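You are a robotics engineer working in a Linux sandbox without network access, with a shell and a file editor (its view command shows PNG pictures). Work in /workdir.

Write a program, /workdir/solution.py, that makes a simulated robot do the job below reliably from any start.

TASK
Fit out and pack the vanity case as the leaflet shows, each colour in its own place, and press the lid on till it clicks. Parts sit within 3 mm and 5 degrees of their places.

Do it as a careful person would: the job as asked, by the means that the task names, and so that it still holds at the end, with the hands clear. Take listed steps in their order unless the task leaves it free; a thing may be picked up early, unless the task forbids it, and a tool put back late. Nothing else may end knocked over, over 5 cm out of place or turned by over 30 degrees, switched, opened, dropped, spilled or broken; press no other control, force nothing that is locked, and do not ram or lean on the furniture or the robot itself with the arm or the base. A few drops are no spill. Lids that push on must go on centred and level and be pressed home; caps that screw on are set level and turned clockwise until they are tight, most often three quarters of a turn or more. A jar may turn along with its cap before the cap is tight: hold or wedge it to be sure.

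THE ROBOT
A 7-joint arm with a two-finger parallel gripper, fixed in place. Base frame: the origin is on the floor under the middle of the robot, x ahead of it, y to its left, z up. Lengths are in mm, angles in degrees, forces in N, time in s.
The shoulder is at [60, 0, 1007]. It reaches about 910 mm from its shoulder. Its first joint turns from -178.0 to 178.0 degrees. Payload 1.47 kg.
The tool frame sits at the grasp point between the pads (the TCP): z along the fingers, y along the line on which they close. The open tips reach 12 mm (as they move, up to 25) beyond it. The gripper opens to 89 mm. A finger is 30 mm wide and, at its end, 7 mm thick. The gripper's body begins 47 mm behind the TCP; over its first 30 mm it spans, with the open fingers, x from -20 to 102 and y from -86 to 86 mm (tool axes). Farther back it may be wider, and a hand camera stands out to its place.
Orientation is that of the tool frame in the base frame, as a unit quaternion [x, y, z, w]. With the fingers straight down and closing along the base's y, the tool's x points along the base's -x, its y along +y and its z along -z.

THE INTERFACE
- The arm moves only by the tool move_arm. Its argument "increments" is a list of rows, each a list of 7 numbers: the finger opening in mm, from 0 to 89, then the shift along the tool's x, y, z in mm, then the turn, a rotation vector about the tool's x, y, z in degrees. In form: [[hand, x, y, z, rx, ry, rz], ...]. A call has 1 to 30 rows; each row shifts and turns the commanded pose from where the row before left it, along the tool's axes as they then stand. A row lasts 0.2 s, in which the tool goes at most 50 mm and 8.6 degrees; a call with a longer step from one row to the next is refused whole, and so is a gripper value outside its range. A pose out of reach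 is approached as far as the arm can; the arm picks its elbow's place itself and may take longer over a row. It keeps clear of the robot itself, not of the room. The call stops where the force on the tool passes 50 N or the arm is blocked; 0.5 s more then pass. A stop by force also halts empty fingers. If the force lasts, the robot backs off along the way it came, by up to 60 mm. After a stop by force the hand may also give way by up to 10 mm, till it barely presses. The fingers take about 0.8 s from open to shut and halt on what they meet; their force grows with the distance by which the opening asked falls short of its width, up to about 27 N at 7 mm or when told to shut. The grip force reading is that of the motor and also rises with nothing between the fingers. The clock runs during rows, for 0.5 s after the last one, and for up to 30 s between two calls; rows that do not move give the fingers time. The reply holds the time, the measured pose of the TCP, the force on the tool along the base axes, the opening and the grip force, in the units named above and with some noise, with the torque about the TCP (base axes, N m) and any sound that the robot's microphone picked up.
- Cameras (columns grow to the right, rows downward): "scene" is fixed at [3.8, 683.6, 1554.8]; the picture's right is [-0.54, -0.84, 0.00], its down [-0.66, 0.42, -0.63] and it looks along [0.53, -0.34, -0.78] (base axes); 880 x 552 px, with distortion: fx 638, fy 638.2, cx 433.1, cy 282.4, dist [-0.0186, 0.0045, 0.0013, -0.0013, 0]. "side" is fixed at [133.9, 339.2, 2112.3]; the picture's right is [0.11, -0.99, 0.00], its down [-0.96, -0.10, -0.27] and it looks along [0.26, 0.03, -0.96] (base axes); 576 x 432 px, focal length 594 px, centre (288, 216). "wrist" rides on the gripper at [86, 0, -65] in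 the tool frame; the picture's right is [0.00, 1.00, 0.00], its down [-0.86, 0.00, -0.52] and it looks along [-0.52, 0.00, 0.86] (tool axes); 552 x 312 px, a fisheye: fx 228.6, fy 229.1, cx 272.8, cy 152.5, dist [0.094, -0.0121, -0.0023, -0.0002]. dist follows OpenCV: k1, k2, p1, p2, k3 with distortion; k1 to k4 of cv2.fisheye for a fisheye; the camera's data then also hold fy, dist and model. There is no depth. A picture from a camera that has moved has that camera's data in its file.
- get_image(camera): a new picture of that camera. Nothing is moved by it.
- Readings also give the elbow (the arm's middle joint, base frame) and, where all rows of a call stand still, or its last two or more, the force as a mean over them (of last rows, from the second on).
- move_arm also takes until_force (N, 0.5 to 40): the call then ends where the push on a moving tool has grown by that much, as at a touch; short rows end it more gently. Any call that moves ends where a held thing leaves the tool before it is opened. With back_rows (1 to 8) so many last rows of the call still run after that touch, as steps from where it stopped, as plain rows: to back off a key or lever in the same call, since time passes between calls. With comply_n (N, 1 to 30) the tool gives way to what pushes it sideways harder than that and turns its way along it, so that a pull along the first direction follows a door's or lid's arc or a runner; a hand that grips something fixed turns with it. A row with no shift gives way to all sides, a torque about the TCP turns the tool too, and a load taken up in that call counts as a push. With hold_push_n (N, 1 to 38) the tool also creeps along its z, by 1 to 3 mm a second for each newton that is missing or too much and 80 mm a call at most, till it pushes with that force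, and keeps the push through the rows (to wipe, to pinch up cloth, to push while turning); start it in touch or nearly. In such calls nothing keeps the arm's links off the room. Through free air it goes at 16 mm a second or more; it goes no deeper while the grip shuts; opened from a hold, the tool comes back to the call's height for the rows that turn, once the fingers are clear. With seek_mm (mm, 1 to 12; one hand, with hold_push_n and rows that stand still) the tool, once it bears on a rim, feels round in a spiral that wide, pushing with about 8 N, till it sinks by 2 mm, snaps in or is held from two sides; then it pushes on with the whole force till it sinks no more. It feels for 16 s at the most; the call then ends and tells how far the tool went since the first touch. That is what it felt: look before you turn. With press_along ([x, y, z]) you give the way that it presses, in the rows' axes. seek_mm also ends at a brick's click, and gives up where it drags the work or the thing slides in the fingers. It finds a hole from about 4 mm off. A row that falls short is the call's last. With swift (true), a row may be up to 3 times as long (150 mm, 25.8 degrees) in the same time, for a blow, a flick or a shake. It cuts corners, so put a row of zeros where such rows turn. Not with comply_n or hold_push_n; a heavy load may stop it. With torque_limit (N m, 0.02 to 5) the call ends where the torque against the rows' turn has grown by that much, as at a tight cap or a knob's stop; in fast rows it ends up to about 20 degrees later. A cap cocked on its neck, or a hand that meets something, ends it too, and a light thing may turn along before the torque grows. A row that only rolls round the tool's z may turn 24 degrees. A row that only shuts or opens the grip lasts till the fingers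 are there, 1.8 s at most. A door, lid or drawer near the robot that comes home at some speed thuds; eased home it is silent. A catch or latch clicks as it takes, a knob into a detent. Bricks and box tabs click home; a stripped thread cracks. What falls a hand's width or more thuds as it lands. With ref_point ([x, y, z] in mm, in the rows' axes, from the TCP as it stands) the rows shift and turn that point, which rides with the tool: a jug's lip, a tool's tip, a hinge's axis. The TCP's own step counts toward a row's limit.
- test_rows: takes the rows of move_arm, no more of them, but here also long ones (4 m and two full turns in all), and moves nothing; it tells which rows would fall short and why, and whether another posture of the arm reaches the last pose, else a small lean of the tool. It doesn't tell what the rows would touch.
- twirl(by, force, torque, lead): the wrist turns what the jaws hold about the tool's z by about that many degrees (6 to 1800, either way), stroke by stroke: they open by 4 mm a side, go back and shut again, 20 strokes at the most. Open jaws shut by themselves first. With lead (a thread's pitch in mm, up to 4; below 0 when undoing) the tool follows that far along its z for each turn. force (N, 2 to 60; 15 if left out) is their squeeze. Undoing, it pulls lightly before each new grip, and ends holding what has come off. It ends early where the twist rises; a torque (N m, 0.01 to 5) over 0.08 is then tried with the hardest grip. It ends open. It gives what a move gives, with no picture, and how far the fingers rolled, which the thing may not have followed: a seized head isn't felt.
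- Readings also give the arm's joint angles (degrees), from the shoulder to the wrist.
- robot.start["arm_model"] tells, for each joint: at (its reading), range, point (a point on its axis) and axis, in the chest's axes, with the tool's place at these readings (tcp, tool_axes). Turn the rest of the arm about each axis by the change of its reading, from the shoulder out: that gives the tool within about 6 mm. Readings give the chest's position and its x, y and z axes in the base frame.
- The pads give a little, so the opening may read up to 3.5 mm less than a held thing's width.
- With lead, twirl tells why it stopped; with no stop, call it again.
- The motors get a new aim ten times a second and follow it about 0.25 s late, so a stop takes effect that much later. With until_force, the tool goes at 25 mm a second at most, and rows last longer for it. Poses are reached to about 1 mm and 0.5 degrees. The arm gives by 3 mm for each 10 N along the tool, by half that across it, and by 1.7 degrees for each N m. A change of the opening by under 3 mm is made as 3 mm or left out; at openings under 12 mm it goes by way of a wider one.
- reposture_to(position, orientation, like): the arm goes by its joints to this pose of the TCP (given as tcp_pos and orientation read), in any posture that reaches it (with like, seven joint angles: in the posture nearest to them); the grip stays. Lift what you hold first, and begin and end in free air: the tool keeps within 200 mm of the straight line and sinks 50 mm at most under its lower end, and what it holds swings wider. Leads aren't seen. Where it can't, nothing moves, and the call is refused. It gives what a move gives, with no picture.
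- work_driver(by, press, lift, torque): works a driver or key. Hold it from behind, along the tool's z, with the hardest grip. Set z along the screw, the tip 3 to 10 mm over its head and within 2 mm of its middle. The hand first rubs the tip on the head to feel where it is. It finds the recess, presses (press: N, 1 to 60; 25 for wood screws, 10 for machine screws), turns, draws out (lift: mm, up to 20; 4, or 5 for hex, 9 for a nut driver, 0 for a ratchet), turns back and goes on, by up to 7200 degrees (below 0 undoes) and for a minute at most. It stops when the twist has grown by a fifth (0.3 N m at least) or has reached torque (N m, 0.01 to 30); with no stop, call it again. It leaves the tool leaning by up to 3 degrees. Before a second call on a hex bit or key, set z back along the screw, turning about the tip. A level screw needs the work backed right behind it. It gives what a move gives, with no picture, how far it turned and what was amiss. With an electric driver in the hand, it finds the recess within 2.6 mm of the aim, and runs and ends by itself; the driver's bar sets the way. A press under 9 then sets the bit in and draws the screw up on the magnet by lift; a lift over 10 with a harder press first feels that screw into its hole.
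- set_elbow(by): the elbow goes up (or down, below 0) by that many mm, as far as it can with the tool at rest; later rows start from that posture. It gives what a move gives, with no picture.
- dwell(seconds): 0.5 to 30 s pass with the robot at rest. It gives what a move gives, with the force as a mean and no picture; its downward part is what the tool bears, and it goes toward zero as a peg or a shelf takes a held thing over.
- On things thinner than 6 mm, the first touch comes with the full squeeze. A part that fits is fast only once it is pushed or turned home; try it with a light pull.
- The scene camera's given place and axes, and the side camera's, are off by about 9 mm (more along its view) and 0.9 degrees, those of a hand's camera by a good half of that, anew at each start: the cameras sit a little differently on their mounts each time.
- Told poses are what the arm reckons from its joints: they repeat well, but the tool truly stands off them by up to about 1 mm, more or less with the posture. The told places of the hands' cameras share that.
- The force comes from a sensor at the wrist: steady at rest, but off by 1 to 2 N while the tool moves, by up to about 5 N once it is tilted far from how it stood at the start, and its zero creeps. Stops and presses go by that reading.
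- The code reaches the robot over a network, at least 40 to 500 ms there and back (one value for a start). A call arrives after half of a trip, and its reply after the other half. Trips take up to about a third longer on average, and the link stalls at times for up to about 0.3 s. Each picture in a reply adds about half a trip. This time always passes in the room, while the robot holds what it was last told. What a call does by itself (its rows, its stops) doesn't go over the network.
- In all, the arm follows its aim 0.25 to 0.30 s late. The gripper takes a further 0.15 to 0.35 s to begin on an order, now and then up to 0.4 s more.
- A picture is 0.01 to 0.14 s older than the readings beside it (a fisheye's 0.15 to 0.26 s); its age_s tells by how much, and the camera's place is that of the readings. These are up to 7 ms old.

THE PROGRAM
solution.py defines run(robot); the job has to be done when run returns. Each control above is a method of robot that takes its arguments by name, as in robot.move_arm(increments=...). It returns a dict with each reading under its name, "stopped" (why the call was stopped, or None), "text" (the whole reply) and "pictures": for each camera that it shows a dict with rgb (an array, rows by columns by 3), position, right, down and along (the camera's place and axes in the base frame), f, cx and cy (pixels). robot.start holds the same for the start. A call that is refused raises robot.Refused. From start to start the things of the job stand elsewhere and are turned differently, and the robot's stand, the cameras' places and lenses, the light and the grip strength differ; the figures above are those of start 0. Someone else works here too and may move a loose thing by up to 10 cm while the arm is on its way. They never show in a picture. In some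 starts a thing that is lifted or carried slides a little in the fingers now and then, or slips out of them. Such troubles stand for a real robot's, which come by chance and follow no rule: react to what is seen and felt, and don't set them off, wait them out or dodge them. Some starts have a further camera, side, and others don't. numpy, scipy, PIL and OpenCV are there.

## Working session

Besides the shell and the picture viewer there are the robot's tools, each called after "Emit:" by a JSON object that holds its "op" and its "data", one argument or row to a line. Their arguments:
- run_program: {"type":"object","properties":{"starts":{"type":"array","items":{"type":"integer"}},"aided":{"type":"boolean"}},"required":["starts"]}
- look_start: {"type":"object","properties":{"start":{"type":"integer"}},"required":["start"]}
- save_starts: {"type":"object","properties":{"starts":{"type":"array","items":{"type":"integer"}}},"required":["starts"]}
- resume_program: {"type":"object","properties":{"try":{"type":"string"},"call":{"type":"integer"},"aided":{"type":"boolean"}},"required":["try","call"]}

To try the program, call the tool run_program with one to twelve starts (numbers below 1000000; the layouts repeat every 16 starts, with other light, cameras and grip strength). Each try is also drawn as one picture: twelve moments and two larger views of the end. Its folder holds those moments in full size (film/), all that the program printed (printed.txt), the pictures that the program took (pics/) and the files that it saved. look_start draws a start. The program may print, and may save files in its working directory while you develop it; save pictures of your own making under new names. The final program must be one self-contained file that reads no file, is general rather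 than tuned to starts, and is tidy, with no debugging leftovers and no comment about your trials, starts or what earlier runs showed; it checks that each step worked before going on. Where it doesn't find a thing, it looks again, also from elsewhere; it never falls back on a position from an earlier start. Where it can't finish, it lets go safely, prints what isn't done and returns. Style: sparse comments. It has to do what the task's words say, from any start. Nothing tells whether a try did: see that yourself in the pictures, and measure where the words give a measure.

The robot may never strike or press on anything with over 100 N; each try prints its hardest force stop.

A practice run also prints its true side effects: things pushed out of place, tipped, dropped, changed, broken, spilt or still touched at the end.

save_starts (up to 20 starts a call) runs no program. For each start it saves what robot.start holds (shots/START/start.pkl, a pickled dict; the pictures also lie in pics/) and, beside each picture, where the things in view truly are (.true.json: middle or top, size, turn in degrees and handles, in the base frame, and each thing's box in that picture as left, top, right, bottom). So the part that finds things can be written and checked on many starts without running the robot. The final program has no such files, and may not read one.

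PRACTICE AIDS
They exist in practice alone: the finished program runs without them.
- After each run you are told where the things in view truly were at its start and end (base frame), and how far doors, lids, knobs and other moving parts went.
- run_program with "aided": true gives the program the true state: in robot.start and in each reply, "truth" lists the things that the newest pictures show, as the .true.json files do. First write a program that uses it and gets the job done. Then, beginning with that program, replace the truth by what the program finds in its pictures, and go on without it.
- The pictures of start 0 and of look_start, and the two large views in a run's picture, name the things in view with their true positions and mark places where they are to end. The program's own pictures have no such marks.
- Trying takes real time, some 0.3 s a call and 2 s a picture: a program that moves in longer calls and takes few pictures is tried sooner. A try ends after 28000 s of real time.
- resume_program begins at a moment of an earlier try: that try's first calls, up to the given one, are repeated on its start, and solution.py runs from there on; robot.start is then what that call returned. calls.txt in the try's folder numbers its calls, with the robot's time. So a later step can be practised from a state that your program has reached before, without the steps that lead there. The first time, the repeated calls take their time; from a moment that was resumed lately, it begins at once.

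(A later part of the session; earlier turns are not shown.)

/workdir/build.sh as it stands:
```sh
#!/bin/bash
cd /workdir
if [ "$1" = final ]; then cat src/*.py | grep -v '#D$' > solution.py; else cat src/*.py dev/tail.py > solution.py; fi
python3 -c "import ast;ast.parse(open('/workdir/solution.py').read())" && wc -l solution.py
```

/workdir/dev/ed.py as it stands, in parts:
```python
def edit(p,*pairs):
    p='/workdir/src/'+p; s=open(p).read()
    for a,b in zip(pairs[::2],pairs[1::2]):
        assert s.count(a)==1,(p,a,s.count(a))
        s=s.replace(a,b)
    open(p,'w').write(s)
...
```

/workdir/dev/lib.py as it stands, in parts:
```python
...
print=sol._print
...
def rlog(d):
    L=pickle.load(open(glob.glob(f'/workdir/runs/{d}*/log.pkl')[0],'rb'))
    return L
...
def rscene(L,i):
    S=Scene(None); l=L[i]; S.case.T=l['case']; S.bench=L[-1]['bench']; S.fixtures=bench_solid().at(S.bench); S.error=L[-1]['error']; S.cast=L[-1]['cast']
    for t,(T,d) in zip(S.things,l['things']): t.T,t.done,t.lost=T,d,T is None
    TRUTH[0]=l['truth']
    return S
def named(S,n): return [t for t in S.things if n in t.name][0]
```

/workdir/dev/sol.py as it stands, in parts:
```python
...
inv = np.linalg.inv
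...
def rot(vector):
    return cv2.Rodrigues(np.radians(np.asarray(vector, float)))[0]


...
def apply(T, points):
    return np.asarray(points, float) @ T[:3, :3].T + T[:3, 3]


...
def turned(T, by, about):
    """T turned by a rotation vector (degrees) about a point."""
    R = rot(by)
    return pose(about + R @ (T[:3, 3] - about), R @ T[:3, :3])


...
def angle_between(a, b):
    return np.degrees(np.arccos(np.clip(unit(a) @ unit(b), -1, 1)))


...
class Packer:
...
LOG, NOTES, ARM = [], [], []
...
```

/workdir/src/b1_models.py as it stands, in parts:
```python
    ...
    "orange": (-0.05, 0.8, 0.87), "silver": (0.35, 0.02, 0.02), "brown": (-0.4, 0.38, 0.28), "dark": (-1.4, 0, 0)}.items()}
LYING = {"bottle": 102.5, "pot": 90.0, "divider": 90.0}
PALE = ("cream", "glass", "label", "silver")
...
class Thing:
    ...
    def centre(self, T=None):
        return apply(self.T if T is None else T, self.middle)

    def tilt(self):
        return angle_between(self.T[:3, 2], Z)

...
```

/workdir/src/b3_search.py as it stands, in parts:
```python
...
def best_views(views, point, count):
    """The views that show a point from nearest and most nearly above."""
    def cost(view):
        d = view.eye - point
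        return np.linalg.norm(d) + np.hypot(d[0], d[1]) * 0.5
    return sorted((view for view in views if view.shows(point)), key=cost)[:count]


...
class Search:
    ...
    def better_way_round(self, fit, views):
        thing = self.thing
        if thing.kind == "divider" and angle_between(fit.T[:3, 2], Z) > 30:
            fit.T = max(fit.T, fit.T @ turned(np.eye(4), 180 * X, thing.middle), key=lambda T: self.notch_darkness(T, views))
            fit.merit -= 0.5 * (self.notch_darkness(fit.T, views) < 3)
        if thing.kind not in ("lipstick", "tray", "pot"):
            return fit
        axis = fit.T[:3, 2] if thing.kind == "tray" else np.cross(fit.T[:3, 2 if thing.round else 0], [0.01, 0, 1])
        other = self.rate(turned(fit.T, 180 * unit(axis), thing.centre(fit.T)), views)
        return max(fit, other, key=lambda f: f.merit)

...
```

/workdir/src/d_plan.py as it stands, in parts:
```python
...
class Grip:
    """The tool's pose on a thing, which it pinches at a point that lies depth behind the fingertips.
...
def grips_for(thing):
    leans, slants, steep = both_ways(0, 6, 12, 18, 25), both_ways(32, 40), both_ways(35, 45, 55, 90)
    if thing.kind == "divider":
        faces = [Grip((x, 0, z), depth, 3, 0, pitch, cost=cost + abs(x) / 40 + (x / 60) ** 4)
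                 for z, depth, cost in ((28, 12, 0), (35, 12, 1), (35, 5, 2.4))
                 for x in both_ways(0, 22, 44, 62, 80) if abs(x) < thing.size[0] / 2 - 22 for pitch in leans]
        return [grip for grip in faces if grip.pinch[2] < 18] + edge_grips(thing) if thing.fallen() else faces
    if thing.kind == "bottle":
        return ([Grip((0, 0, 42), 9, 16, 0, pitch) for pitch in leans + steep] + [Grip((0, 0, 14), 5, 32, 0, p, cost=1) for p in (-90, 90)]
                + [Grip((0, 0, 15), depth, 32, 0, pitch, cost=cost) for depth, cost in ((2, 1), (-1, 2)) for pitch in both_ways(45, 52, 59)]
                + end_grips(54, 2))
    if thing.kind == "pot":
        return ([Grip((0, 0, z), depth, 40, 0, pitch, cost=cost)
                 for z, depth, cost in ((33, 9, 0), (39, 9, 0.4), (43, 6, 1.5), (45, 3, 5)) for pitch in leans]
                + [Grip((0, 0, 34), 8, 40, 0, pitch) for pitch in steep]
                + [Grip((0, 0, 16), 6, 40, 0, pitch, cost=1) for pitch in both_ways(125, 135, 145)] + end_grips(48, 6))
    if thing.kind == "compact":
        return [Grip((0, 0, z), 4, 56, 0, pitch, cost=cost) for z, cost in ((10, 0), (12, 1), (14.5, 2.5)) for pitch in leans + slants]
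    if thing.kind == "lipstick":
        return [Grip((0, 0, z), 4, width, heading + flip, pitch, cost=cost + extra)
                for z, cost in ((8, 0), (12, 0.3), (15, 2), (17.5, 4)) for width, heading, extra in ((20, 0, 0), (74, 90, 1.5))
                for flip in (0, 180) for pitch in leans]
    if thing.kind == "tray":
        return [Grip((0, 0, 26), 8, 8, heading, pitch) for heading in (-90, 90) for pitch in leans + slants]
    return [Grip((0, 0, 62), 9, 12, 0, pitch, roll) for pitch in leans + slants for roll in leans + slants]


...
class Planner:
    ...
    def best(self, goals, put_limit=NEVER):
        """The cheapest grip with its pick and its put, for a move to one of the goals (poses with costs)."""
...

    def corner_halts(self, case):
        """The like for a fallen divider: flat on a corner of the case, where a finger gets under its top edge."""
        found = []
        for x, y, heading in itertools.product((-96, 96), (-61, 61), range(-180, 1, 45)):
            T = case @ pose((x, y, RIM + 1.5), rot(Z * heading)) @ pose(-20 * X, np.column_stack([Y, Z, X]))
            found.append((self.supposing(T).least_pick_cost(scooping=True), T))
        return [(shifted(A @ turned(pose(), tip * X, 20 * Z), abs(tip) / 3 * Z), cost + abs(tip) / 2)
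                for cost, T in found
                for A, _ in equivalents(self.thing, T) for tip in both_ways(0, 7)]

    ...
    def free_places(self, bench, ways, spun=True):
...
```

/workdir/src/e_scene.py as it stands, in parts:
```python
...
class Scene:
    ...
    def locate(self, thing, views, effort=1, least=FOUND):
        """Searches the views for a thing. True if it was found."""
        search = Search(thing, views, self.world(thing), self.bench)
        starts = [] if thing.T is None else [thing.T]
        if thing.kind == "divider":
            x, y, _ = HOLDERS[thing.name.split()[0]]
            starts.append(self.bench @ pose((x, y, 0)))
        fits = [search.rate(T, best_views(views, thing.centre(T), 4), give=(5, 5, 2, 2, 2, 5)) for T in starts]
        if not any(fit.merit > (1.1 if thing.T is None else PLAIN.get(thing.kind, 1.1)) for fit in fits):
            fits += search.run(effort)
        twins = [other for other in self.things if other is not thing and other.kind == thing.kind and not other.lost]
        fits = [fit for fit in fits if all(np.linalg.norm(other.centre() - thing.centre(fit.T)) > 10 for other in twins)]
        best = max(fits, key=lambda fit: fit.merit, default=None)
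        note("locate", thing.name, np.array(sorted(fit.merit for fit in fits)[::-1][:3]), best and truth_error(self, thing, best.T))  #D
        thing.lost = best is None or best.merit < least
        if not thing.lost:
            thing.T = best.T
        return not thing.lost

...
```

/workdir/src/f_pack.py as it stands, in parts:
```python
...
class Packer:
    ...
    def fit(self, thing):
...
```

```bash
cd /workdir; cat src/f_pack.py
```

```text
# ---------------------------------------------------------------- the job

TOUCHED = "the force on the tool changed"
ATTEMPTS = 10


class Packer:
    def __init__(self, robot):
        self.arm = Arm(robot)
        self.scene = Scene(self.arm)
        self.held = self.grip = self.held_width = self.idle = None
        self.clicked = False
        self.placings, self.halts = collections.Counter(), collections.Counter()

    def work(self):
        scene = self.scene
        scene.find_case()
        scene.take_stock()
        for thing in scene.things:
            for _ in range(3):
                if thing.T is not None and self.precarious(thing):
                    self.attempt(self.secure, thing)
        attempts, audited = collections.Counter(), set()
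        while thing := next((thing for thing in scene.things if not thing.done), None):
            if thing.kind in ("tray", "lid") and thing not in audited:
                audited.add(thing)
                self.attempt(self.audit_under, thing)
                continue
            attempts[thing] += 1
            if attempts[thing] > ATTEMPTS:
                raise Trouble(f"the {thing.name} could not be put in its place")
            self.attempt(self.fit, thing)

    def attempt(self, step, thing):
        try:
            step(thing)
        except Cramped as trouble:
            print(f"{thing.name}: {trouble}")
            thing.lost = True
            if step == self.fit:
                self.attempt(self.make_room, thing)
        except (Trouble, self.arm.robot.Refused) as trouble:
            print(f"{thing.name}: {trouble}")
            self.recover(thing)

    def audit_under(self, cover):
        things = self.scene.things
        self.scene.audit(things[0 if cover.kind == "tray" else things.index(self.scene.tray) + 1:things.index(cover)])

    def precarious(self, thing):
        return thing.kind in ("lipstick", "compact") and angle_between(upmost(thing, thing.T)[:3, 2], Z) > 10 \
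            and apply(inv(self.scene.bench), thing.centre())[1] < -210

    def secure(self, thing):
        """Moves a thing that teeters at the table's edge onto the board."""
        if thing.lost:
            self.scene.find(thing, thing.centre())
        if self.precarious(thing):
            self.move(thing, home=False)

    def make_room(self, thing):
        """Moves a loose thing out of the way of another, or pushes that one into the open."""
        scene, points = self.scene, apply(thing.T, thing.corners)
        gaps = {other: other.solid.at(other.T).distances(points).min() for other in scene.things
                if other is not thing and other.T is not None and not other.done and self.halts[other] < 3}
        near = sorted((other for other in gaps if gaps[other] < 110), key=lambda other: (other.size[1] < 100, -gaps[other]))

        def without(others):
            return Planner(self.arm, thing, scene.world(thing, *others))

        def blocking(others, works):
            """The fewest of some things that have to go, for a test to pass."""
            if not works(without(others)):
                return []
            for other in list(others):
                fewer = [one for one in others if one is not other]
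                others = fewer if works(without(fewer)) else others
            return others

        others = blocking([other for other in near if other.size[1] < 100], lambda planner: planner.least_pick_cost() < NEVER)
        push = not others and without([]).best_push(scene.bench)
        if push:
            self.push(thing, *push)
            return
        others = others or blocking(near, lambda planner: planner.least_pick_cost() < NEVER or planner.best_push(scene.bench))
        if others:
            self.attempt(self.shift_aside, others[-1])

    def push(self, thing, tool, shift):
        arm = self.arm
        self.scene.travel(tool, opening=0.0)
        arm.go(arm.within_reach(shifted(tool, 45 * Z)), step=20, turn=4)
        arm.go(shifted(tool, 5 * Z), step=5, turn=2, ease=False, until_force=5)
        touched = arm.move(shifted(tool, -1 * Z), step=0.8, ease=False, until_force=2)
        start = arm.T
        arm.move(shifted(arm.aim, shift + 5 * unit(shift)), step=4, ease=False, until_force=8, **({"hold_push_n": 2} if touched else {}))
        note("pushed", bool(touched), start[2, 3] - tool[2, 3], (arm.T[:3, 3] - tool[:3, 3]) @ self.scene.bench[:3, :3], arm.force, arm.reply["stopped"])  #D
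        thing.T = shifted(thing.T, unit(shift) * max((arm.T[:3, 3] - start[:3, 3]) @ unit(shift) - 10, 0))
        arm.move(shifted(arm.aim, 2 * Z - 3 * unit(shift)), step=3)
        self.back_off()

    def shift_aside(self, thing):
        self.scene.find(thing, thing.centre())
        self.move(thing, home=False)

    def fit(self, thing):
        scene = self.scene
        if thing.lost:
            scene.find(thing, None if thing.T is None else thing.centre())
            if self.near_home(thing):
                scene.inspect(thing)
                thing.lost = False
        if not self.in_place(thing) and self.move(thing, home=True):
            self.placings[thing] += 1
            scene.inspect(thing)
        thing.done = self.in_place(thing)
        if thing.done:
            print(f"{thing.name}: in place")

    def in_place(self, thing):
        """The demands ease toward the task's limits as attempts go by."""
        distance, angle = self.scene.misplacement(thing)
        allowed = min(1.7 + 0.3 * self.placings[thing], 2.7) + 0.7 * thing.snug
        if thing.kind == "lid":
            return self.clicked and distance < 8
        return not thing.lost and distance < allowed and angle < 3.5

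    def near_home(self, thing):
        x, y, z = (thing.centre() - thing.centre(self.scene.home(thing))) @ self.scene.case.T[:3, :3]
        sideways, turn = (3, 6) if thing.snug else (11, 20)
        return np.hypot(x, y) < sideways and z < 12 and self.scene.misplacement(thing)[1] < turn

    def plan(self, thing, home):
        """A grip, a pick and a put that the arm can follow, and whether the put is the thing's place or only a halt."""
        arm, scene = self.arm, self.scene
        scene.unwind()
        planner = Planner(arm, thing, scene.world(thing))
        places = functools.cache(lambda kind: kind(scene.case.T if kind == planner.corner_halts else scene.bench))
        lying, goals = thing.fallen(), equivalents(thing, scene.home(thing))
        for _ in range(12):
            plan = None
            if home and self.near_home(thing):
                plan = planner.best_nudge(scene.nearest_home(thing))
            elif home and not (lying and thing.round):
                plan = planner.best(goals, planner.least_put_cost(goals) + 3 + 3 * self.halts[thing])
            direct = plan is not None
            plan = plan or (planner.best_halt(places(planner.halts), goals) if home else planner.best(places(planner.halts)))
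            if lying and not plan:
                plan = planner.best(places(planner.lying_halts if thing.round else planner.corner_halts))
            if plan is None:
                break
            way = []
            for stop in plan[1:]:
                above = scene.overhead(stop.tool)
                way += [(above, arm.twist(above)), stop.tool, above]
                if not arm.can_follow(way):
                    note("refused", stop is plan[1])  #D
                    planner.refused.append(stop.tool)
                    break
            else:
                return (*plan, direct)
        self.placings[thing] += 1
        self.halts[thing] += 1
        raise Cramped("there is no way to grip it")

    def move(self, thing, home):
        """Takes a thing to its place or to a halt on the board. True if it was put in its place."""
        scene = self.scene
        grip, pick, put, direct = self.plan(thing, home)
        nudge, before, lying = direct and self.near_home(thing), thing.T, thing.fallen()
        scene.travel(pick.tool, opening=pick.opening)
        if not nudge and not self.confirm(thing, pick):
            return False
        self.take(thing, grip, motion_between(thing, before, thing.T) @ pick.tool)
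        if nudge:
            self.lift(0 if thing.snug else 2)
        else:
            self.lift(self.depth(thing))
            self.carry(put, direct)
        self.put_down(put, direct)
        thing.lost = not direct
        self.halts[thing] += not direct and not lying
        return direct

    def confirm(self, thing, pick):
        """Looks from above the pick. False if the thing or its neighbours have moved, so that the plan is void."""
        scene, before = self.scene, thing.T
        view = scene.picture()
        if scene.recheck(thing, view, STILL_THERE):
            return not [other for other in scene.neighbours_moved(thing.centre(), view, thing) if self.has_moved(other)]
        scene.find(thing, thing.centre())
        if mismatch(thing, thing.T, before) > 3:
            print(f"{thing.name}: it has moved")
            return False
        scene.travel(pick.tool, opening=pick.opening)
        return True

    def has_moved(self, thing):
        before = thing.T
        try:
            self.scene.find(thing, thing.centre())
        except Trouble:
            return False
        note("refound", thing.name, mismatch(thing, before, thing.T))  #D
        return True

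    def take(self, thing, grip, tool):
        arm = self.arm
        passing = entry(thing, grip, tool, arm.opening)
        near = arm.within_reach(shifted(passing, 30 * way_out(tool)), slack=3)
        arm.go(arm.within_reach(shifted(near, 12 * Z), slack=3), step=20, turn=4)
        arm.go(near, shifted(passing, 4 * grip.grazes * way_out(tool)), step=5, turn=2, ease=False, until_force=6)
        if grip.grazes:
            arm.move(shifted(tool, -5 * way_out(tool)), step=0.8, ease=False, until_force=2)
        elif not np.allclose(passing, tool):
            arm.go(tool, step=2, until_force=6)
        miss, opening = inv(tool) @ arm.T, arm.opening
        self.idle = arm.force, arm.moment
        arm.grip(0)
        note("take", thing.name, arm.width, miss[:3, 3], arm.force, np.array(arm.reply["joint angles"]).round())  #D
        grip.T = grip.T @ pose(miss[:3, 3] * [1, 0, 1], rot(rotvec(miss) * Y))
        self.held, self.grip, self.held_width = thing, grip, arm.width
        if not max(grip.width - 4, 1.2) < arm.width < grip.width + 3 or not self.check_take():
            self.held = None
            arm.grip(opening)
            raise Trouble("the fingers did not close on it as planned")

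    def fit_in_hand(self, view, motions, give, axes):
        """Fits the held thing from several starts. The first one counts unless another does clearly better."""
        thing, world = self.held, self.scene.world(self.held)
        pinch, expected = apply(self.arm.T, self.grip.pinch), self.arm.T @ inv(self.grip.T)
        fits = []
        for shift, turn in motions:
            fit = Fit(thing, shifted(turned(expected, turn, pinch), shift), [view], world, give, axes, about=pinch)
            fit.merit = fit.quality + appearance(thing).score(fit.T, [view]) / 2
            fit.slip = apply(fit.T @ inv(expected), pinch) - pinch, rotvec(fit.T @ inv(expected))
            fits.append(fit)
        best = max([fits[0]] + [fit for fit in fits if fit.merit > fits[0].merit + 0.15], key=lambda fit: fit.merit)
        note("in hand", fits[0].merit, best.merit, best.quality, best.count, best.slip[0] @ axes, best.slip[1] @ axes, self.arm.width,  #D
             truth_error(self.scene, thing, best.T))  #D
        return best

    def check_take(self):
        """Measures where the fingers have closed on the thing. False if it was moved at the last moment."""
        if self.held.kind == "divider":
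            return True
        closing, up = self.arm.T[:3, 1], way_out(self.arm.T)
        across = np.cross(closing, up)
        fit = self.fit_in_hand(self.scene.picture(), [(step * across, 0 * Z) for step in (0, -7, 7, -14, 14, -22, 22)],
                               (0.8, 0.1, 0.3, 0.1, 0.3, 0.1), np.column_stack([across, closing, up]))
        if fit.merit < GONE or np.linalg.norm(fit.slip[0]) > 5:
            return False
        if fit.quality > 0.35:
            self.grip.T = inv(fit.T) @ self.arm.T
        return True

    def check_hold(self, view):
        """Measures how the thing sits in the fingers, in case it has slid or swung on the way."""
        arm, thing = self.arm, self.held
        if arm.width < 0.6 * self.held_width:
            raise Trouble("it slipped out of the fingers")
        if thing.kind != "divider":
            motions = [(-drop * way_out(arm.T), swung * arm.T[:3, 1]) for drop in (0, 6, 12, 18) for swung in (0, -10, 10)]
            fit = self.fit_in_hand(view, motions, (1.0, 0.15, 2.5, 2.0 if thing.kind == "lid" else 0.3, 3.0, 0.2), arm.T[:3, :3])
            shift, swung = np.linalg.norm(fit.slip, axis=1)
            if fit.quality > 0.35 and (thing.kind in ("tray", "lid") or shift > 2.5 or swung > 4):
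                self.grip.T = inv(fit.T) @ arm.T

    def depth(self, thing):
        """How far a thing has to rise straight before it may swing."""
        x, y, z = apply(inv(self.scene.case.T), thing.T[:3, 3])
        return max(RIM + 5 - z, 22) if abs(x) < 110 and abs(y) < 75 else 22

    def lift(self, height):
        if height:
            self.arm.go(self.holding_at(self.arm.aim @ inv(self.grip.T), height), step=6, turn=2)

    def carry(self, put, home):
        """Brings the held thing over the put, with a look at it and at the case on the way."""
        scene, thing = self.scene, self.held
        goal = inv(scene.case.T) @ put.T
        aside = -50 * scene.case.T[:3, 1] * (home and thing.kind in ("tray", "lid"))
        scene.travel(shifted(put.tool, aside), (thing, apply(inv(self.grip.T), thing.corners)))
        view = scene.picture()
        self.check_hold(view)
        thing.T = self.arm.T @ inv(self.grip.T)
        if home:
            scene.refit_case([view], play=0.5)
            put.T = scene.case.T @ goal
        scene.travel(put.T @ self.grip.T, (thing, apply(inv(self.grip.T), thing.corners)))
        self.idle = self.arm.force, self.arm.moment

    def put_down(self, put, home):
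        arm, thing = self.arm, self.held
        if not home:
            self.set_down(put.T)
        elif thing.kind == "divider":
            self.slot_in(put.T)
        elif thing.kind == "lid":
            arm.heard = ""
            self.nest(put.T)
            self.press_home()
        elif thing.snug:
            self.nest(put.T)
        else:
            self.set_down(put.T)
        if np.linalg.norm(arm.force - self.idle[0]) > 7:
            arm.bear(2, *self.idle)  # Let go under load, the arm would spring and jolt the case.
        high = self.height_over(put.T) > 3
        arm.grip(put.opening)
        if high and self.grip.width == 3 and not home:
            self.feel(put.T, 0, 2, 4)
            arm.grip(0)
            arm.grip(put.opening)
        self.held, thing.T = None, put.T
        self.back_off()
        self.clicked |= home and thing.kind == "lid" and "snap" in arm.heard

    def back_off(self):
        arm = self.arm
        arm.move(arm.within_reach(shifted(arm.aim, 32 * way_out(arm.T)), slack=2), step=8, turn=2)

    def holding_at(self, T, rise=0.0):
        """The tool's pose that holds the thing some way above T."""
        T = shifted(T, rise * self.scene.case.T[:3, 2])
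        return self.arm.within_reach(T @ self.grip.T, about=T[:3, 3], slack=2)

    def height_over(self, T):
        return (self.arm.T @ inv(self.grip.T))[2, 3] - T[2, 3]

    def feel(self, T, rise, step, force):
        """Lowers the thing to some way above T. True if it touched first."""
        stopped = self.arm.move(self.holding_at(T, rise), step=step, turn=2, ease=False, until_force=force)
        note("feel", rise, bool(stopped), self.height_over(T), self.arm.force @ self.scene.bench[:3, :3], self.arm.moment @ self.scene.bench[:3, :3])  #D
        if stopped and TOUCHED not in stopped:
            raise Trouble(f"the arm stopped: {stopped}")
        return bool(stopped)

    def eased(self, T):
        """T, shifted so that the held thing bears less on what it touches sideways."""
        push = (self.arm.force - self.idle[0]) * [1, 1, 0]
        return shifted(T, unit(push) * min(0.2 * np.linalg.norm(push), 2) * (np.linalg.norm(push) > 1.8))

    def set_down(self, T):
        self.held.T = T
        self.arm.go(self.holding_at(T, min(self.depth(self.held) + 10, self.height_over(T))), step=15, turn=4)
        if self.height_over(T) < 6 or not self.feel(T, 4, 4, 4):
            self.feel(T, -1, 0.8, 3)
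        elif self.height_over(T) > 30:
            raise Trouble("it met something on its way down")

    def slot_in(self, T):
        """Passes a divider through the rim askew, where it has room at both ends, then squares it over its grooves."""
        arm, rim = self.arm, RIM - self.held.place[2, 3]
        askew = -16 * np.sign(arm.present_twist()) * Z
        if self.height_over(T) > rim:
            self.sound_ends(T, rim)
            arm.go(self.holding_at(turned(T, askew, T[:3, 3]), rim + 8), turn=4)
            if self.feel(turned(T, askew, T[:3, 3]), rim - 8, 3, 5):
                raise Trouble("it met the rim")
            arm.go(self.holding_at(T, rim - 8), turn=2.5)
        for _ in range(4):
            T = self.eased(T)
            if self.height_over(T) < 6 or not self.feel(T, 4, 3, 8):
                self.feel(self.eased(T), -0.5, 1, 5)
                return
        if self.height_over(T) > 25:
            T = self.eased(T)
            arm.go(self.holding_at(T, rim - 8), step=3)
            arm.go(self.holding_at(turned(T, askew, T[:3, 3]), rim - 8), turn=2.5)
            raise Trouble("it missed its grooves")

    def sound_ends(self, T, rim):
        """The camera sees a held divider edge on, so each end is brought close over the rim to feel if it hangs low."""
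        for end in (-1, 1):
            over = shifted(T, 10 * end * T[:3, 0])
            self.arm.go(self.holding_at(over, rim + 25), step=15)
            if self.feel(over, rim + 3, 2.5, 3) or np.linalg.norm(self.arm.moment - self.idle[1]) > 0.2:
                raise Trouble("it has slid in the fingers")

    def nest(self, T):
        """Lowers a thing into or over a close fit, feeling round for the way in where it lands on an edge."""
        arm, entered = self.arm, 5.5 if self.held.kind == "lid" else 3
        for x, y in ((0, 0), (0, 1.2), (0, -1.2), (1.2, 0), (-1.2, 0)):
            aim = shifted(T, self.scene.case.T[:3, :3] @ (x, y, 0))
            arm.go(self.holding_at(aim, min(14, self.height_over(T) + 6 * bool(x or y))), step=10, turn=3)
            for _ in range(2):
                if not self.feel(aim, -1, 1, 5) or self.height_over(T) < entered:
                    return
                aim = self.eased(aim)
            arm.seek(8, 3)
            note("sought", self.height_over(T), (inv(T) @ arm.T @ inv(self.grip.T))[:3, 3])  #D
            if self.height_over(T) < entered:
                return
        raise Trouble("it would not go in")

    def press_home(self):
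        """Bears straight down on the lid, a little harder each time."""
        for push in range(10, 41, 5):
            self.arm.bear(push, *self.idle)
            if "snap" in self.arm.heard:
                break

    def recover(self, thing):
        """Frees the hand after a failed step and marks the thing to be looked for."""
        arm = self.arm
        arm.wait()
        thing.lost = True
        if self.held and arm.width > 0.6 * self.held_width:
            try:
                self.put_aside()
                return
            except Trouble as trouble:
                print(f"{thing.name}: {trouble}")
        if self.held:
            thing.T = arm.T @ inv(self.grip.T)
            self.held = None
            arm.grip(max(arm.width + 8, 14))
        self.back_off()

    def put_aside(self):
        arm, scene, thing, grip = self.arm, self.scene, self.held, self.grip
        thing.T = arm.T @ inv(grip.T)
        self.lift(self.depth(thing))
        planner = Planner(arm, thing, scene.world(thing))
        put = planner.best_stop(grip, planner.stops(grip, planner.halts(scene.bench)), False)
        if put is None:
            raise Trouble("there is no room to set it down")
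        self.carry(put, False)
        self.put_down(put, False)

    def withdraw(self):
        arm = self.arm
        above = self.scene.overhead(arm.T)
        arm.move(above, step=20)
        arm.move(arm.within_reach(shifted(above, 60 * Z - 80 * unit((above[:3, 3] - arm.shoulder) * [1, 1, 0]))))


def run(robot):
    packer = Packer(robot)
    try:
        packer.work()
    except (Trouble, robot.Refused) as trouble:
        print(f"Stopped: {trouble}")
    except Exception:  #D
        import traceback; print(traceback.format_exc())  #D
    packer.withdraw()
    left = [thing.name for thing in packer.scene.things if not thing.done]
    print(f"Not done: {', '.join(left)}" if left else "The case is packed and its lid has clicked home.")
    dump(packer)  #D
```

```bash
cd /workdir; sed -n 285,352p src/d_plan.py; echo -----; sed -n 112,129p src/b1_models.py; echo ----; cat dev/tail.py dev/hook_drop.py dev/mkresume.py dev/t30.py
```

```text
        return Planner(self.arm, later, self.world)

    def obstacles(self):
        return self.world[~np.isin(self.world.paint, ("board", "table"))]

    def best_push(self, bench):
        """A pose for the shut fingers behind the thing, and a shift that brings it where it can be gripped."""
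        thing, obstacles = self.thing, self.obstacles()
        points = apply(thing.T, thing.corners)
        if thing.round:
            headings = bearing(thing.T[:3, 2]) + np.arange(0, 360, 180 if thing.fallen() else 30)
        else:
            headings = bearing(thing.T[:3, 0]) + np.arange(0, 360, 90)
        touching = min(obstacles.distances(points + 2 * Z).min(), 0) - 0.5
        best, limit = None, NEVER
        for length, heading in itertools.product((15, 30, 45, 60, 80, 110), headings):
            shift = length * rot(Z * heading) @ X
            x, y, _ = apply(inv(bench), thing.centre() + shift)
            if length / 12 > limit or y < -215 or abs(x) > 345 or any(
                    obstacles.distances(points + 2 * Z + share * shift).min() < touching for share in spread(0, 1.1, 5 / length)):
                continue
            tool = self.pusher(points, shift)
            if tool is not None:
                cost = length / 12 + max(self.supposing(shifted(thing.T, share * shift)).least_pick_cost() for share in (0.85, 1))
                if cost < limit:
                    best, limit = (tool, shift + 5 * unit(shift)), cost
        note("push", limit, best and best[1] @ bench[:3, :3])  #D
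        return best

    def pusher(self, points, shift):
        """The lowest pose from which the flat of the shut fingers can push some points along."""
        ahead = unit(shift)
        rear = points[points @ ahead < (points @ ahead).min() + 4]
        low, high = rear[:, 2].min(), rear[:, 2].max()
        behind = rear.mean(0) + ((rear @ ahead).min() - rear.mean(0) @ ahead - 17) * ahead
        for level, aside, flip in itertools.product((low - 5, low, low + 6, low + 13), (0, -5, 5, -10, 10), (-90, 90)):
            tip = np.append(behind[:2], level) + aside * np.cross(Z, ahead)
            tool = pose(tip + fingertip(0) * Z, downward(bearing(ahead) + flip))
            if level < high - 2.5 and self.strain(tool) < 4 and all(
                    clearance(shifted(tool, share * (shift + 10 * ahead) + 2.2 * Z), 0, self.world) > 0.6 for share in np.linspace(0, 1, 8)):
                return tool
        return None

    def free_places(self, bench, ways, spun=True):
        thing, goals, obstacles = self.thing, [], self.obstacles().at(inv(bench))
        taken = np.vstack([obstacles.skin(25)[0], obstacles.creases(10, every=True)[0]])
        taken = np.float32(taken[(taken[:, 2] > 0) & (taken[:, 2] < 80)])
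        grid = np.array(list(itertools.product(range(-340, 341, 20), range(-200, 91, 20), [0])))
        remote = np.linalg.norm(apply(bench, grid) - thing.centre(), axis=1) / 400 \
            + np.maximum(np.linalg.norm(apply(bench, grid) - self.arm.shoulder, axis=1) - 680, 0) / 40
        for R, cost in ways:
            outline = thing.corners @ R.T
            lift = -outline[:, 2].min() * Z * (R[2, 2] < 0.5)
            low, high = grid + outline.min(0), grid + outline.max(0)
            inside = np.min([365 + low[:, 0], 365 - high[:, 0], 230 + low[:, 1], 110 - high[:, 1]], axis=0)
            local = taken @ R - thing.middle
            room = np.array([np.linalg.norm(np.maximum(np.abs(local - (p + lift) @ R) - thing.size / 2, 0), axis=1).min()
                             if edge > 3 else 0 for p, edge in zip(grid, inside)])
            costs = np.where(room > 8, np.maximum(60 - room, 0) / 15 + np.maximum(40 - inside, 0) / 20 + remote, NEVER)
            for _ in range(6 if len(ways) == 1 else 2):
                k = costs.argmin()
                if costs[k] < NEVER:
                    place = bench @ pose(grid[k] + lift, R)
                    goals += [(T, cost + costs[k]) for T, extra in (equivalents(thing, place) if spun else [(place, 0)]) if not extra]
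                costs[np.linalg.norm(grid - grid[k], axis=1) < 70] = NEVER
        return goals
-----
    def fallen(self):
        return self.kind in LYING and self.tilt() > 40


def leaflet_steps():
    """The parts in the leaflet's order, each with its place in the case."""
    yield Thing("long divider", "divider", box(104.5, 1.5, (0, 40), "cream"), ["cream"], pose((0, 0, 5)))
    for side, x in (("left", -35), ("right", 35)):
        yield Thing(f"{side} short divider", "divider", box(69.5, 1.5, (0, 40), "cream"), ["cream"], pose((x, 0, 5), rot(Z * 90)))
    for paint, x in (("red", -70), ("purple", 0), ("teal", 70)):
        yield Thing(f"{paint} bottle", "bottle", bottle_solid(paint), [paint], pose((x, 35, 5)))
    for paint, x in (("green", -70), ("blue", 0), ("yellow", 70)):
        yield Thing(f"{paint} pot", "pot", pot_solid(paint), [paint], pose((x, -35, 5)))
    yield Thing("tray", "tray", tray_solid(), ["gold"], pose((0, 0, 62)))
    for paint, keys, y in (("silver", ["gold", "silver"], -44.7), ("orange", ["orange"], 0), ("black", ["gold", "black"], 44.7)):
        yield Thing(f"{paint} lipstick", "lipstick", lipstick_solid(paint), keys, pose((-51.5, y, 66)))
    yield Thing("compact", "compact", compact_solid(), ["gold", "brown"], pose((55.3, 0, 66)))
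    yield Thing("lid", "lid", lid_solid(), ["gold"], pose((0, 0, 70)))
----


import pickle, time, inspect as _inspect
LOG, NOTES, ARM = [], [], []
np.set_printoptions(suppress=True, linewidth=200, precision=2)
def note(*a):
    f = lambda x: f"{x:.2f}" if isinstance(x, (float, np.floating)) else "(" + " ".join(map(f, x)) + ")" if isinstance(x, tuple) else str(x)
    clock = ARM[0].reply.get("clock", 0) if ARM else 0
    NOTES.append(f"{clock:6.1f} p{len(LOG) - 1:<3} " + " ".join(map(f, a)))
def truth_of(th, truth):
    w = th.name.split()
    key = {'bottle': w[0] + ' mini', 'pot': w[0] + ' travel', 'lipstick': w[0] + ' square', 'tray': 'tray', 'compact': 'compact', 'lid': 'case lid', 'divider': ' '.join(w[-2:]), 'case': 'xx'}[th.kind]
    c = [t for t in truth if key in t['name']]
    if th.T is not None: c.sort(key=lambda t: np.linalg.norm(th.centre() - t['centre']))
    return c[0] if c else None
def truth_error(scene, th, T):
    truth = TRUTH[0]
    if not truth: return ""
    old, th.T = th.T, T
    t = truth_of(th, truth); th.T = old
    if not t: return "unseen"
    return f"err {((th.centre(T) - t['centre']) @ scene.bench[:3, :3]).round(1)} yaw {wrap(bearing(T[:3, 0]) - t['yaw']):.0f} tilt {t.get('tilt', 0)}"
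TRUTH, LAST = [None], [None]
def keep(scene, view):
    LOG.append(dict(pic=LAST[0], T=scene.arm.T, width=scene.arm.width, truth=TRUTH[0], clock=scene.arm.reply.get('clock'), error=scene.error, cast=scene.cast,
                    bench=scene.bench, case=scene.case.T, things=[(t.T, t.done) for t in scene.things], tag=[f.function for f in _inspect.stack(0)[2:5]]))
def dump(packer):
    for l in LOG: l['pic'] = dict(l['pic'], rgb=cv2.imencode('.png', np.asarray(l['pic']['rgb']))[1])
    pickle.dump(LOG, open('log.pkl', 'wb'))
    open('notes.txt', 'w').write("\n".join(NOTES) + f"\ncpu {time.process_time():.0f}\n")
class Spy:
    def __init__(self, robot): self.r = robot
    def __getattr__(self, k): return getattr(self.r, k)
    def get_image(self, **k):
        q = self.r.get_image(**k); LAST[0] = q['pictures'][k['camera']]; TRUTH[0] = q.get('truth'); return q
    def move_arm(self, **k):
        q = self.r.move_arm(**k)
        if q.get('heard') or (q['stopped'] and 'changed' not in q['stopped']) or 'out of reach' in q['text']: note('REPLY', q['stopped'], q.get('heard'), q['grip_width'], np.array(q['tcp_pos']), 'out of reach' in q['text'])
        return q
_run, _init, _print = run, Arm.__init__, print
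def print(*a):
    note('PRINT', *a)
    if 'in place' not in a[0]: _print(*a)
def _spy_init(self, robot): _init(self, robot); ARM[:] = [self]
Arm.__init__ = _spy_init
def run(robot): _run(Spy(robot))
_carry, _work, DROPPED = Packer.carry, Packer.work, set()
def _dropping(self, put, home):
    thing, arm = self.held, self.arm
    if thing.kind in DROP and home and thing not in DROPPED:
        DROPPED.add(thing)
        rnd = np.random.default_rng(int(abs(arm.T[0, 3]) * 1e3))
        load = (thing, apply(inv(self.grip.T), thing.corners))
        a, b = self.scene.overhead(arm.aim, load), self.scene.overhead(put.tool, load)
        poses = arm.path(a, arm.present_twist(), b, arm.twist(b), 5, 2, False)
        f = rnd.uniform(*SHARE)
        P = poses[int(f * (len(poses) - 1))]
        axis = (P @ inv(self.grip.T))[:3, 0] if thing.kind == "divider" else rot(Z * rnd.uniform(0, 360)) @ X
        arm.go(a, P, step=22, turn=5.5)
        arm.move(turned(P, axis * rnd.choice((-1, 1)) * rnd.uniform(*TIP), P[:3, 3]))
        note("TESTDROP", thing.name, f)
        arm.grip(arm.width + 12); arm.grip(0)
        raise Trouble("test drop")
    _carry(self, put, home)
Packer.carry = _dropping
_audit_under = Packer.audit_under
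_fit = Packer.fit
def _fit_only(self, thing):
    if thing.kind in SKIP: thing.done = True; thing.skipped = True; return
    if thing.kind == STOP: raise KeyboardInterrupt
    _fit(self, thing)
Packer.fit = _fit_only
def _work_only(self):
    try: _work(self)
    except KeyboardInterrupt: pass
Packer.work = _work_only
"""mkresume.py RUN PIC [hookfile]: debug build that starts from picture PIC of RUN with that run's state"""
from lib import *
import subprocess, base64
run,i=sys.argv[1],int(sys.argv[2]); L=rlog(run); l=L[i]
state=dict(error=L[-1]['error'].tolist(),cast=np.asarray(L[-1]['cast']).tolist(),bench=L[-1]['bench'].tolist(),case=l['case'].tolist(),things=[(None if T is None else T.tolist(),bool(d)) for T,d in l['things']])
calls=[x.split() for x in open(f'/workdir/runs/{run}/calls.txt')]; pics=[c[0] for c in calls if c[-1]=='get_image']
subprocess.run(['/workdir/build.sh'])
with open('/workdir/solution.py','a') as f:
    f.write(f'''
STATE = {state!r}
def _resume_init(self, robot):
    self.robot, self.shoulder, self.heard = robot, np.array([59.8, 0, 1007.1]), ""
    self.read(robot.dwell(seconds=0.5)); self.aim = self.T; self.opening = float(self.width); ARM[:] = [self]
Arm.__init__ = _resume_init
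def _restore(S):
    S.error, S.cast, S.bench, S.case.T = np.array(STATE['error']), np.float32(STATE['cast']), np.array(STATE['bench']), np.array(STATE['case'])
    S.fixtures = bench_solid().at(S.bench)
    for t, (T, d) in zip(S.things, STATE['things']): t.T, t.done, t.lost = None if T is None else np.array(T), d, not d
Scene.find_case, Scene.take_stock = _restore, lambda S: None
''')
    for extra in sys.argv[3:]: f.write((open(extra).read() if extra.endswith('.py') else extra)+'\n')
print('call',pics[i])
from lib import *
import re
for d in sorted(glob.glob('/workdir/runs/01[3-5]*')+glob.glob('/workdir/runs/021*')):
    run=d.split('/')[-1]; L=None
    for line in open(d+'/notes.txt'):
        m=re.match(r' *[\d.]+ p(\d+) +(locate|inspect) compact',line)
        if not m: continue
        L=L or rlog(run); i=int(m[1])
        if i+1>=len(L): continue
        S=rscene(L,i+1); th=named(S,'compact')
        if th.T is None: continue
        V=best_views([rview(L,k) for k in (range(11) if i==10 else (i-1,i))],th.centre(),3)
        s=Search(th,V,S.world(th),S.bench); a=s.rate(th.T,V); b=s.rate(turned(th.T,180*th.T[:3,0],th.centre()),V)
        pts=apply(th.T,np.vstack([4*circle(4,3)+16.7*Z,[0,0,16.7]])); ring=apply(th.T,16*circle(16,6)+16.5*Z)
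        print(run,i,m[2],f'{a.merit:.2f} {b.merit:.2f}',np.array([sample(v.likeness('gold'),v.project(pts)).mean() for v in V]),np.array([np.median(sample(v.tones,v.project(pts))[:,2])-np.median(sample(v.tones,v.project(ring))[:,2]) for v in V]),line.split('tilt')[-1].strip())
```

```bash
cd /workdir; cat dev/lib.py dev/t29.py dev/ed.py dev/tr.py dev/show.py
```

```text
import pickle, glob, time, sys
src=''.join(open(f).read() for f in sorted(glob.glob('/workdir/src/*.py'))+['/workdir/dev/tail.py'])
import os
if open('/workdir/dev/sol.py').read()!=src: open('/workdir/dev/sol.py.%d'%os.getpid(),'w').write(src); os.replace('/workdir/dev/sol.py.%d'%os.getpid(),'/workdir/dev/sol.py')
sys.path.insert(0,'/workdir/dev')
from sol import *
import sol
print=sol._print
np.set_printoptions(suppress=True,linewidth=200,precision=2)
def load(d):
    log=pickle.load(open(glob.glob(f'/workdir/runs/{d}/log.pkl')[0],'rb'))
    V=[]
    for l in log:
        if l.get('cam')=='wrist':
            if 'T' not in l: l['T']=pose(l['r']['tcp_pos'],Rotation.from_quat(l['r']['orientation']).as_matrix()); l['width']=l['r']['grip_width']
            v=View(l['pic'],l['T'],l['width']); v.tag=l.get('tag'); v.truth=l['truth']; V.append(v)
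    return log,V
def tile(ims,cols):
    ims=list(ims); h=max(i.shape[0] for i in ims); w=max(i.shape[1] for i in ims)
    ims=[np.pad(i,((0,h-i.shape[0]),(0,w-i.shape[1]),(0,0))) for i in ims]
    while len(ims)%cols: ims.append(ims[0]*0)
    return np.vstack([np.hstack(ims[i:i+cols]) for i in range(0,len(ims),cols)])
def save(im,f='/workdir/v/a.png'): cv2.imwrite(f,im[...,::-1])
def draw(e,T,size=300,gain=1.5,text=''):
    v=e.view; uv=v.project(apply(T,e.points)); c=(uv.min(0)+uv.max(0))/2; r=max((uv.max(0)-uv.min(0)).max()/2+8,20); k=size/2/r
    M=np.array([[k,0,size/2-k*c[0]],[0,k,size/2-k*c[1]]])
    im=np.clip(cv2.warpAffine(v.rgb*(0.6+0.4*v.open()[...,None]).astype(np.float32),M,(size,size),flags=cv2.INTER_CUBIC)*gain,0,255).astype(np.uint8)
    for p,s in zip(uv,e.support):
        q=M@[*p,1]; cv2.circle(im,(int(q[0]*16),int(q[1]*16)),20,(0,255,0) if s>.5 else (255,0,255),-1,cv2.LINE_AA,4)
    cv2.putText(im,text,(3,14),0,0.45,(255,255,0))
    return im
def truth_of0(th,truth):
    w=th.name.split()
    key={'bottle':w[0]+' mini','pot':w[0]+' travel','lipstick':w[0]+' square','tray':'tray','compact':'compact','lid':'case lid','divider':' '.join(w[-2:]),'case':'xx'}[th.kind]
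    c=[t for t in truth if key in t['name']]
    if 'short' in key and len(c)==2: c.sort(key=lambda t:t['centre'][0]-t['centre'][1]); c=[c[w[0]=='right']]
    return c[0] if c else None
def true_pose(th,t):
    R=rot(Z*t['yaw'])
    return pose(np.array(t['centre'])-R@th.middle,R)
def new_case(T):
    c=Thing('case','case',case_solid(),'pink',np.eye(4)); c.T=T; return c
def prepared(d):
    log,V=load(d); C=log[0]['C']; case=new_case(C)
    import os
    f=f'/workdir/runs/{d}/cal.pkl'
    if os.path.exists(f): e,case.T=pickle.load(open(f,'rb'))
    else:
        e,q=calibrate(case,V[:10],bench_solid().at(C),np.zeros(6),(10,8,6,4,2.5,1.5,1,1)); pickle.dump((e,case.T),open(f,'wb'))
    for v in V: v.mount(e)
    return log,V,case
RUNS=[d.split('/')[-1] for d in sorted(glob.glob('/workdir/runs/009*'))]
def nearest(V,c,n=4):
    ok=[v for v in V if sample(v.open(),v.project(c[None]),True)[0]]
    return sorted(ok,key=lambda v:np.linalg.norm(v.eye-c))[:n]
def true_world(log,V,case):
    things=list(leaflet_steps()); tr={}
    for th in things:
        t=truth_of0(th,log[0]['truth']); th.t=t; th.T=true_pose(th,t)
        if th.kind=='divider' : pass
    return things
def others(things,case,th):
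    return union([bench_solid().at(case.T),case.solid.at(case.T)]+[t.solid.at(t.T) for t in things if t is not th and t.T is not None])
def rlog(d):
    L=pickle.load(open(glob.glob(f'/workdir/runs/{d}*/log.pkl')[0],'rb'))
    return L
def rview(L,i):
    l=L[i]; v=View(dict(l['pic'],rgb=cv2.imdecode(l['pic']['rgb'],-1)),l['T'],l['width']); v.mount(L[-1]['error']); v.balance(L[-1]['cast']); return v
def rscene(L,i):
    S=Scene(None); l=L[i]; S.case.T=l['case']; S.bench=L[-1]['bench']; S.fixtures=bench_solid().at(S.bench); S.error=L[-1]['error']; S.cast=L[-1]['cast']
    for t,(T,d) in zip(S.things,l['things']): t.T,t.done,t.lost=T,d,T is None
    TRUTH[0]=l['truth']
    return S
def named(S,n): return [t for t in S.things if n in t.name][0]
"""t29.py RUN PIC NAME: what the planner does with the thing as found at that picture"""
from lib import *
class A(Arm):
    def __init__(s): s.shoulder=np.array([60,0,1007.])
    def can_follow(s,w): return True
    def contorted(s): return False
args=sys.argv[1:]
for run,i,name in zip(args[::3],args[1::3],args[2::3]):
    L=rlog(run); S=rscene(L,int(i)); S.arm=A(); th=named(S,name)
    P=Packer.__new__(Packer); P.arm=S.arm; P.scene=S; P.placings,P.halts=collections.Counter(),collections.Counter(); NOTES.clear(); t0=time.time()
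    print(run,i,apply(inv(S.bench),th.centre()).round(),th.tilt().round())
    try:
        g,pick,put,direct=P.plan(th,True); print('  plan',g.width,g.cost,direct,apply(inv(S.bench),th.centre(put.T)).round())
    except Cramped:
        P.push=lambda *a:print('  push',a[2]@S.bench[:3,:3]); P.shift_aside=lambda o:print('  aside',o.name); P.make_room(th)
    print('  ',[n[11:] for n in NOTES],round(time.time()-t0))
def edit(p,*pairs):
    p='/workdir/src/'+p; s=open(p).read()
    for a,b in zip(pairs[::2],pairs[1::2]):
        assert s.count(a)==1,(p,a,s.count(a))
        s=s.replace(a,b)
    open(p,'w').write(s)
def between(p,a,b,new):
    p='/workdir/src/'+p; s=open(p).read(); i=s.index(a); j=s.index(b,i) if b else len(s); open(p,'w').write(s[:i]+new+s[j:])
from lib import *
L=rlog(sys.argv[1]); last={}
for i,l in enumerate(L):
    for t in l['truth'] or []:
        key=t['name']
        if 'centre' not in t: continue
        c=np.array(t['centre']); cur=(tuple(c),t.get('yaw'),t.get('tilt',0))
        if not any(np.abs(c-o[0]).max()<1.5 and o[2]==cur[2] for o in last.setdefault(key,[])):
            if (last[key] or 'board' in key) and (len(sys.argv)<3 or sys.argv[2] in key): print(i,round(l['clock']),key,apply(inv(L[-1]['bench']),c).round(),'yaw',t.get('yaw'),'tilt',t.get('tilt',0))
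            last[key].append(cur)
from lib import *
L=rlog(sys.argv[1]); ims=[]
crop=[int(x) for x in sys.argv[3].split(',')] if len(sys.argv)>3 else [0,0,552,312,1,3]
for i in map(int,sys.argv[2].split(',')):
    im=cv2.imdecode(L[i]['pic']['rgb'],-1)[crop[1]:crop[3],crop[0]:crop[2]]
    im=cv2.resize(np.clip(im*1.25,0,255).astype(np.uint8),None,fx=crop[4],fy=crop[4],interpolation=cv2.INTER_CUBIC); cv2.putText(im,str(i),(3,14),0,0.5,(255,255,0)); ims.append(im)
save(tile(ims,crop[5]))
```

```bash
cd /workdir/dev; export OMP_NUM_THREADS=1; python3 - <<'EOF'
from ed import *
edit('b1_models.py','LYING = {"bottle": 102.5, "pot": 90.0, "divider": 90.0}','LYING = {"bottle": 102.5, "pot": 90.0, "divider": 90.0, "compact": 90.0}')
edit('b3_search.py','if thing.kind not in ("lipstick", "tray", "pot"):','if thing.kind not in ("lipstick", "tray", "pot", "compact"):')
edit('d_plan.py','''        return [Grip((0, 0, z), 4, 56, 0, pitch, cost=cost) for z, cost in ((10, 0), (12, 1), (14.5, 2.5)) for pitch in leans + slants]
''','''        return [grip for z, cost in ((10, 0), (12, 1), (14.5, 2.5)) for pitch in leans + slants
                for grip in (Grip((0, 0, z), 4, 56, 0, pitch, cost=cost), Grip((0, 0, 16.5 - z), 4, 56, 0, 180 + pitch, cost=cost))]
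''','''    def corner_halts(self, case):''','''    def upturned_halts(self, bench):
        return self.free_places(bench, [(rot(X * 180), 0)])

    def corner_halts(self, case):''')
edit('f_pack.py','''            if plan is None:
                break
''','''            if thing.round and thing.tilt() > 135 and not plan:
                plan = planner.best(places(planner.upturned_halts))
            if plan is None:
                break
''')
edit('e_scene.py','''        if not any(fit.merit > (1.1 if''','''        if thing.kind == "compact":
            fits = [search.better_way_round(fit, best_views(views, thing.centre(fit.T), 4)) for fit in fits]
        if not any(fit.merit > (1.1 if''')
EOF
grep -n "compact" ../runs/021_start111/notes.txt; python3 tr.py 021_start111 compact
```

```text
14:  47.6 p10  locate compact [1.33 0.4  0.25] err [ 0.8 -0.1 -2.3] yaw 118 tilt 28
209: 916.7 p94  recheck compact 1.58 0.73 84 0.28 err [-0.5 -0.2 -1.3] yaw 118 tilt 27
210: 925.3 p94  take compact 55.10 [ 0.29 -0.13  0.85] [-0.2 -0.1 -0.2] [  4.  64. -11.  51.  25.  62.   8.]
215: 964.3 p98  locate compact [1.34] err [ 1.2 -0.1  0.8] yaw -26 tilt 0
217: 969.9 p99  recheck compact 0.79 0.36 113 1.30 err [ 2.4 -0.7  0.8] yaw -26 tilt 0
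218: 978.0 p99  take compact 0.00 [ 0.76 -0.19 -0.55] [ 0.1  0.3 -0.2] [ 47.  34.   6. 101.   3.  43. -70.]
219: 980.2 p99  PRINT compact: the fingers did not close on it as planned
220: 993.5 p101 locate compact [0.01 1.6  1.59] err [ 0.5 -0.5 -0.1] yaw 40 tilt 0
222:1000.1 p102 recheck compact 0.87 0.39 112 1.09 err [ 1.5 -0.2 -0.1] yaw 40 tilt 0
223:1008.1 p102 take compact 55.60 [-0.5   0.08  0.45] [ 0.3  0.1 -0.2] [ 52.  44.   7.  85.   0.  49. -69.]
226:1017.8 p103 PRINT compact: the arm stopped: stopped in row 6: the held thing left the tool; the commanded pose is now the measured one
227:1029.7 p105 locate compact [-6.34  1.54  1.52] err [ 0.6 -0.7 -0.2] yaw 54 tilt 0
229:1034.8 p106 recheck compact 1.36 0.54 95 0.72 err [ 1.3 -0.5 -0.2] yaw 54 tilt 0
230:1043.0 p106 take compact 55.60 [ 0.56  0.32 -0.17] [ 0.2  0.3 -0.1] [61. 43. -7. 86.  5. 47. 16.]
233:1053.6 p107 PRINT compact: the arm stopped: stopped in row 9: the held thing left the tool; the commanded pose is now the measured one
234:1064.8 p109 locate compact [-2.77  1.06  1.05] err [-0.4 -0.2 -1.6] yaw -79 tilt 180
236:1069.9 p110 recheck compact 1.00 0.45 94 0.91 err [ 0.1 -1.  -1.6] yaw -79 tilt 180
237:1078.2 p110 take compact 55.60 [ 0.17 -0.08 -0.06] [ 0.1  0.4 -0.1] [ 61.  49. -11.  77.   6.  51.  38.]
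243:1110.0 p114 inspect compact 0.31 0.78 233 [ 0.21  0.93 -0.06] [1.24 2.54] err [ 0.3  1.  -0.1] yaw -79 tilt 180
244:1110.0 p114 PRINT compact: in place
251:1125.5 p119 audit compact 0.73 1.27 [-0.4   1.17  0.49]
39 417 bronzer compact [ 380. -165.    2.] yaw 12.0 tilt 27
96 940 bronzer compact [-202. -119.  137.] yaw 11.0 tilt 1
97 961 bronzer compact [-201. -119.    8.] yaw 11.0 tilt 0
100 991 bronzer compact [-261.  -81.    8.] yaw 11.0 tilt 0
104 1027 bronzer compact [-223.  -70.    8.] yaw -3.0 tilt 0
107 1043 bronzer compact [-222.  -71.    9.] yaw -4.0 tilt 0
108 1062 bronzer compact [-188.  -38.    8.] yaw 91.0 tilt 180
112 1089 bronzer compact [ 56.  -1. 136.] yaw 93.0 tilt 179
113 1107 bronzer compact [56. -1. 74.] yaw 94.0 tilt 180
```

```bash
cd /workdir/dev; export OMP_NUM_THREADS=1; cat > t31.py <<'EOF'
from lib import *
class A(Arm):
    def __init__(s): s.shoulder=np.array([60,0,1007.])
    def can_follow(s,w): return True
    def contorted(s): return False
L=rlog('021_start111')
for i in (110,115):
    S=rscene(L,i); S.arm=A(); th=named(S,'compact'); th.T=turned(th.T,180*th.T[:3,0],th.centre())
    P=Packer.__new__(Packer); P.arm=S.arm; P.scene=S; P.placings,P.halts=collections.Counter(),collections.Counter()
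    for k in range(5):
        NOTES.clear(); t0=time.time()
        print(i,apply(inv(S.bench),th.centre()).round(),th.tilt().round())
        try:
            g,pick,put,direct=P.plan(th,True); print('  plan',g.width,g.cost,direct,angle_between(pick.tool[:3,2],-Z),angle_between(put.tool[:3,2],-Z),round(time.time()-t0))
            th.T=put.T
            if direct: break
        except Cramped: print('cramped',time.time()-t0); break
EOF
python3 t31.py
```

```text
110 [-189.  -38.    7.] 179.0
  plan 56 2.5 False 31.141148646051537 58.000000000071594 7
110 [-252. -120.   27.] 90.0
  plan 56 1 False 50.00000000009613 40.00000000013655 1
110 [-260. -120.    8.] 0.0
  plan 56 1 True 6.000000001090309 5.999999376239535 1
115 [57. -0. 74.] 177.0
  plan 56 2.5 False 4.008738819951999 6.000000001090309 9
115 [-200. -100.    8.] 180.0
  plan 56 2.5 False 32.000000000183384 58.000000000071594 7
115 [-268. -140.   27.] 90.0
  plan 56 1 False 50.00000000009613 40.00000000013655 1
115 [-260. -140.    8.] 0.0
  plan 56 1 True 6.000000001090309 6.000000414763888 0
```

```bash
cd /workdir/dev; export OMP_NUM_THREADS=1; python3 mkresume.py 021_start111 109
```

```text
2100 solution.py
call 511
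```

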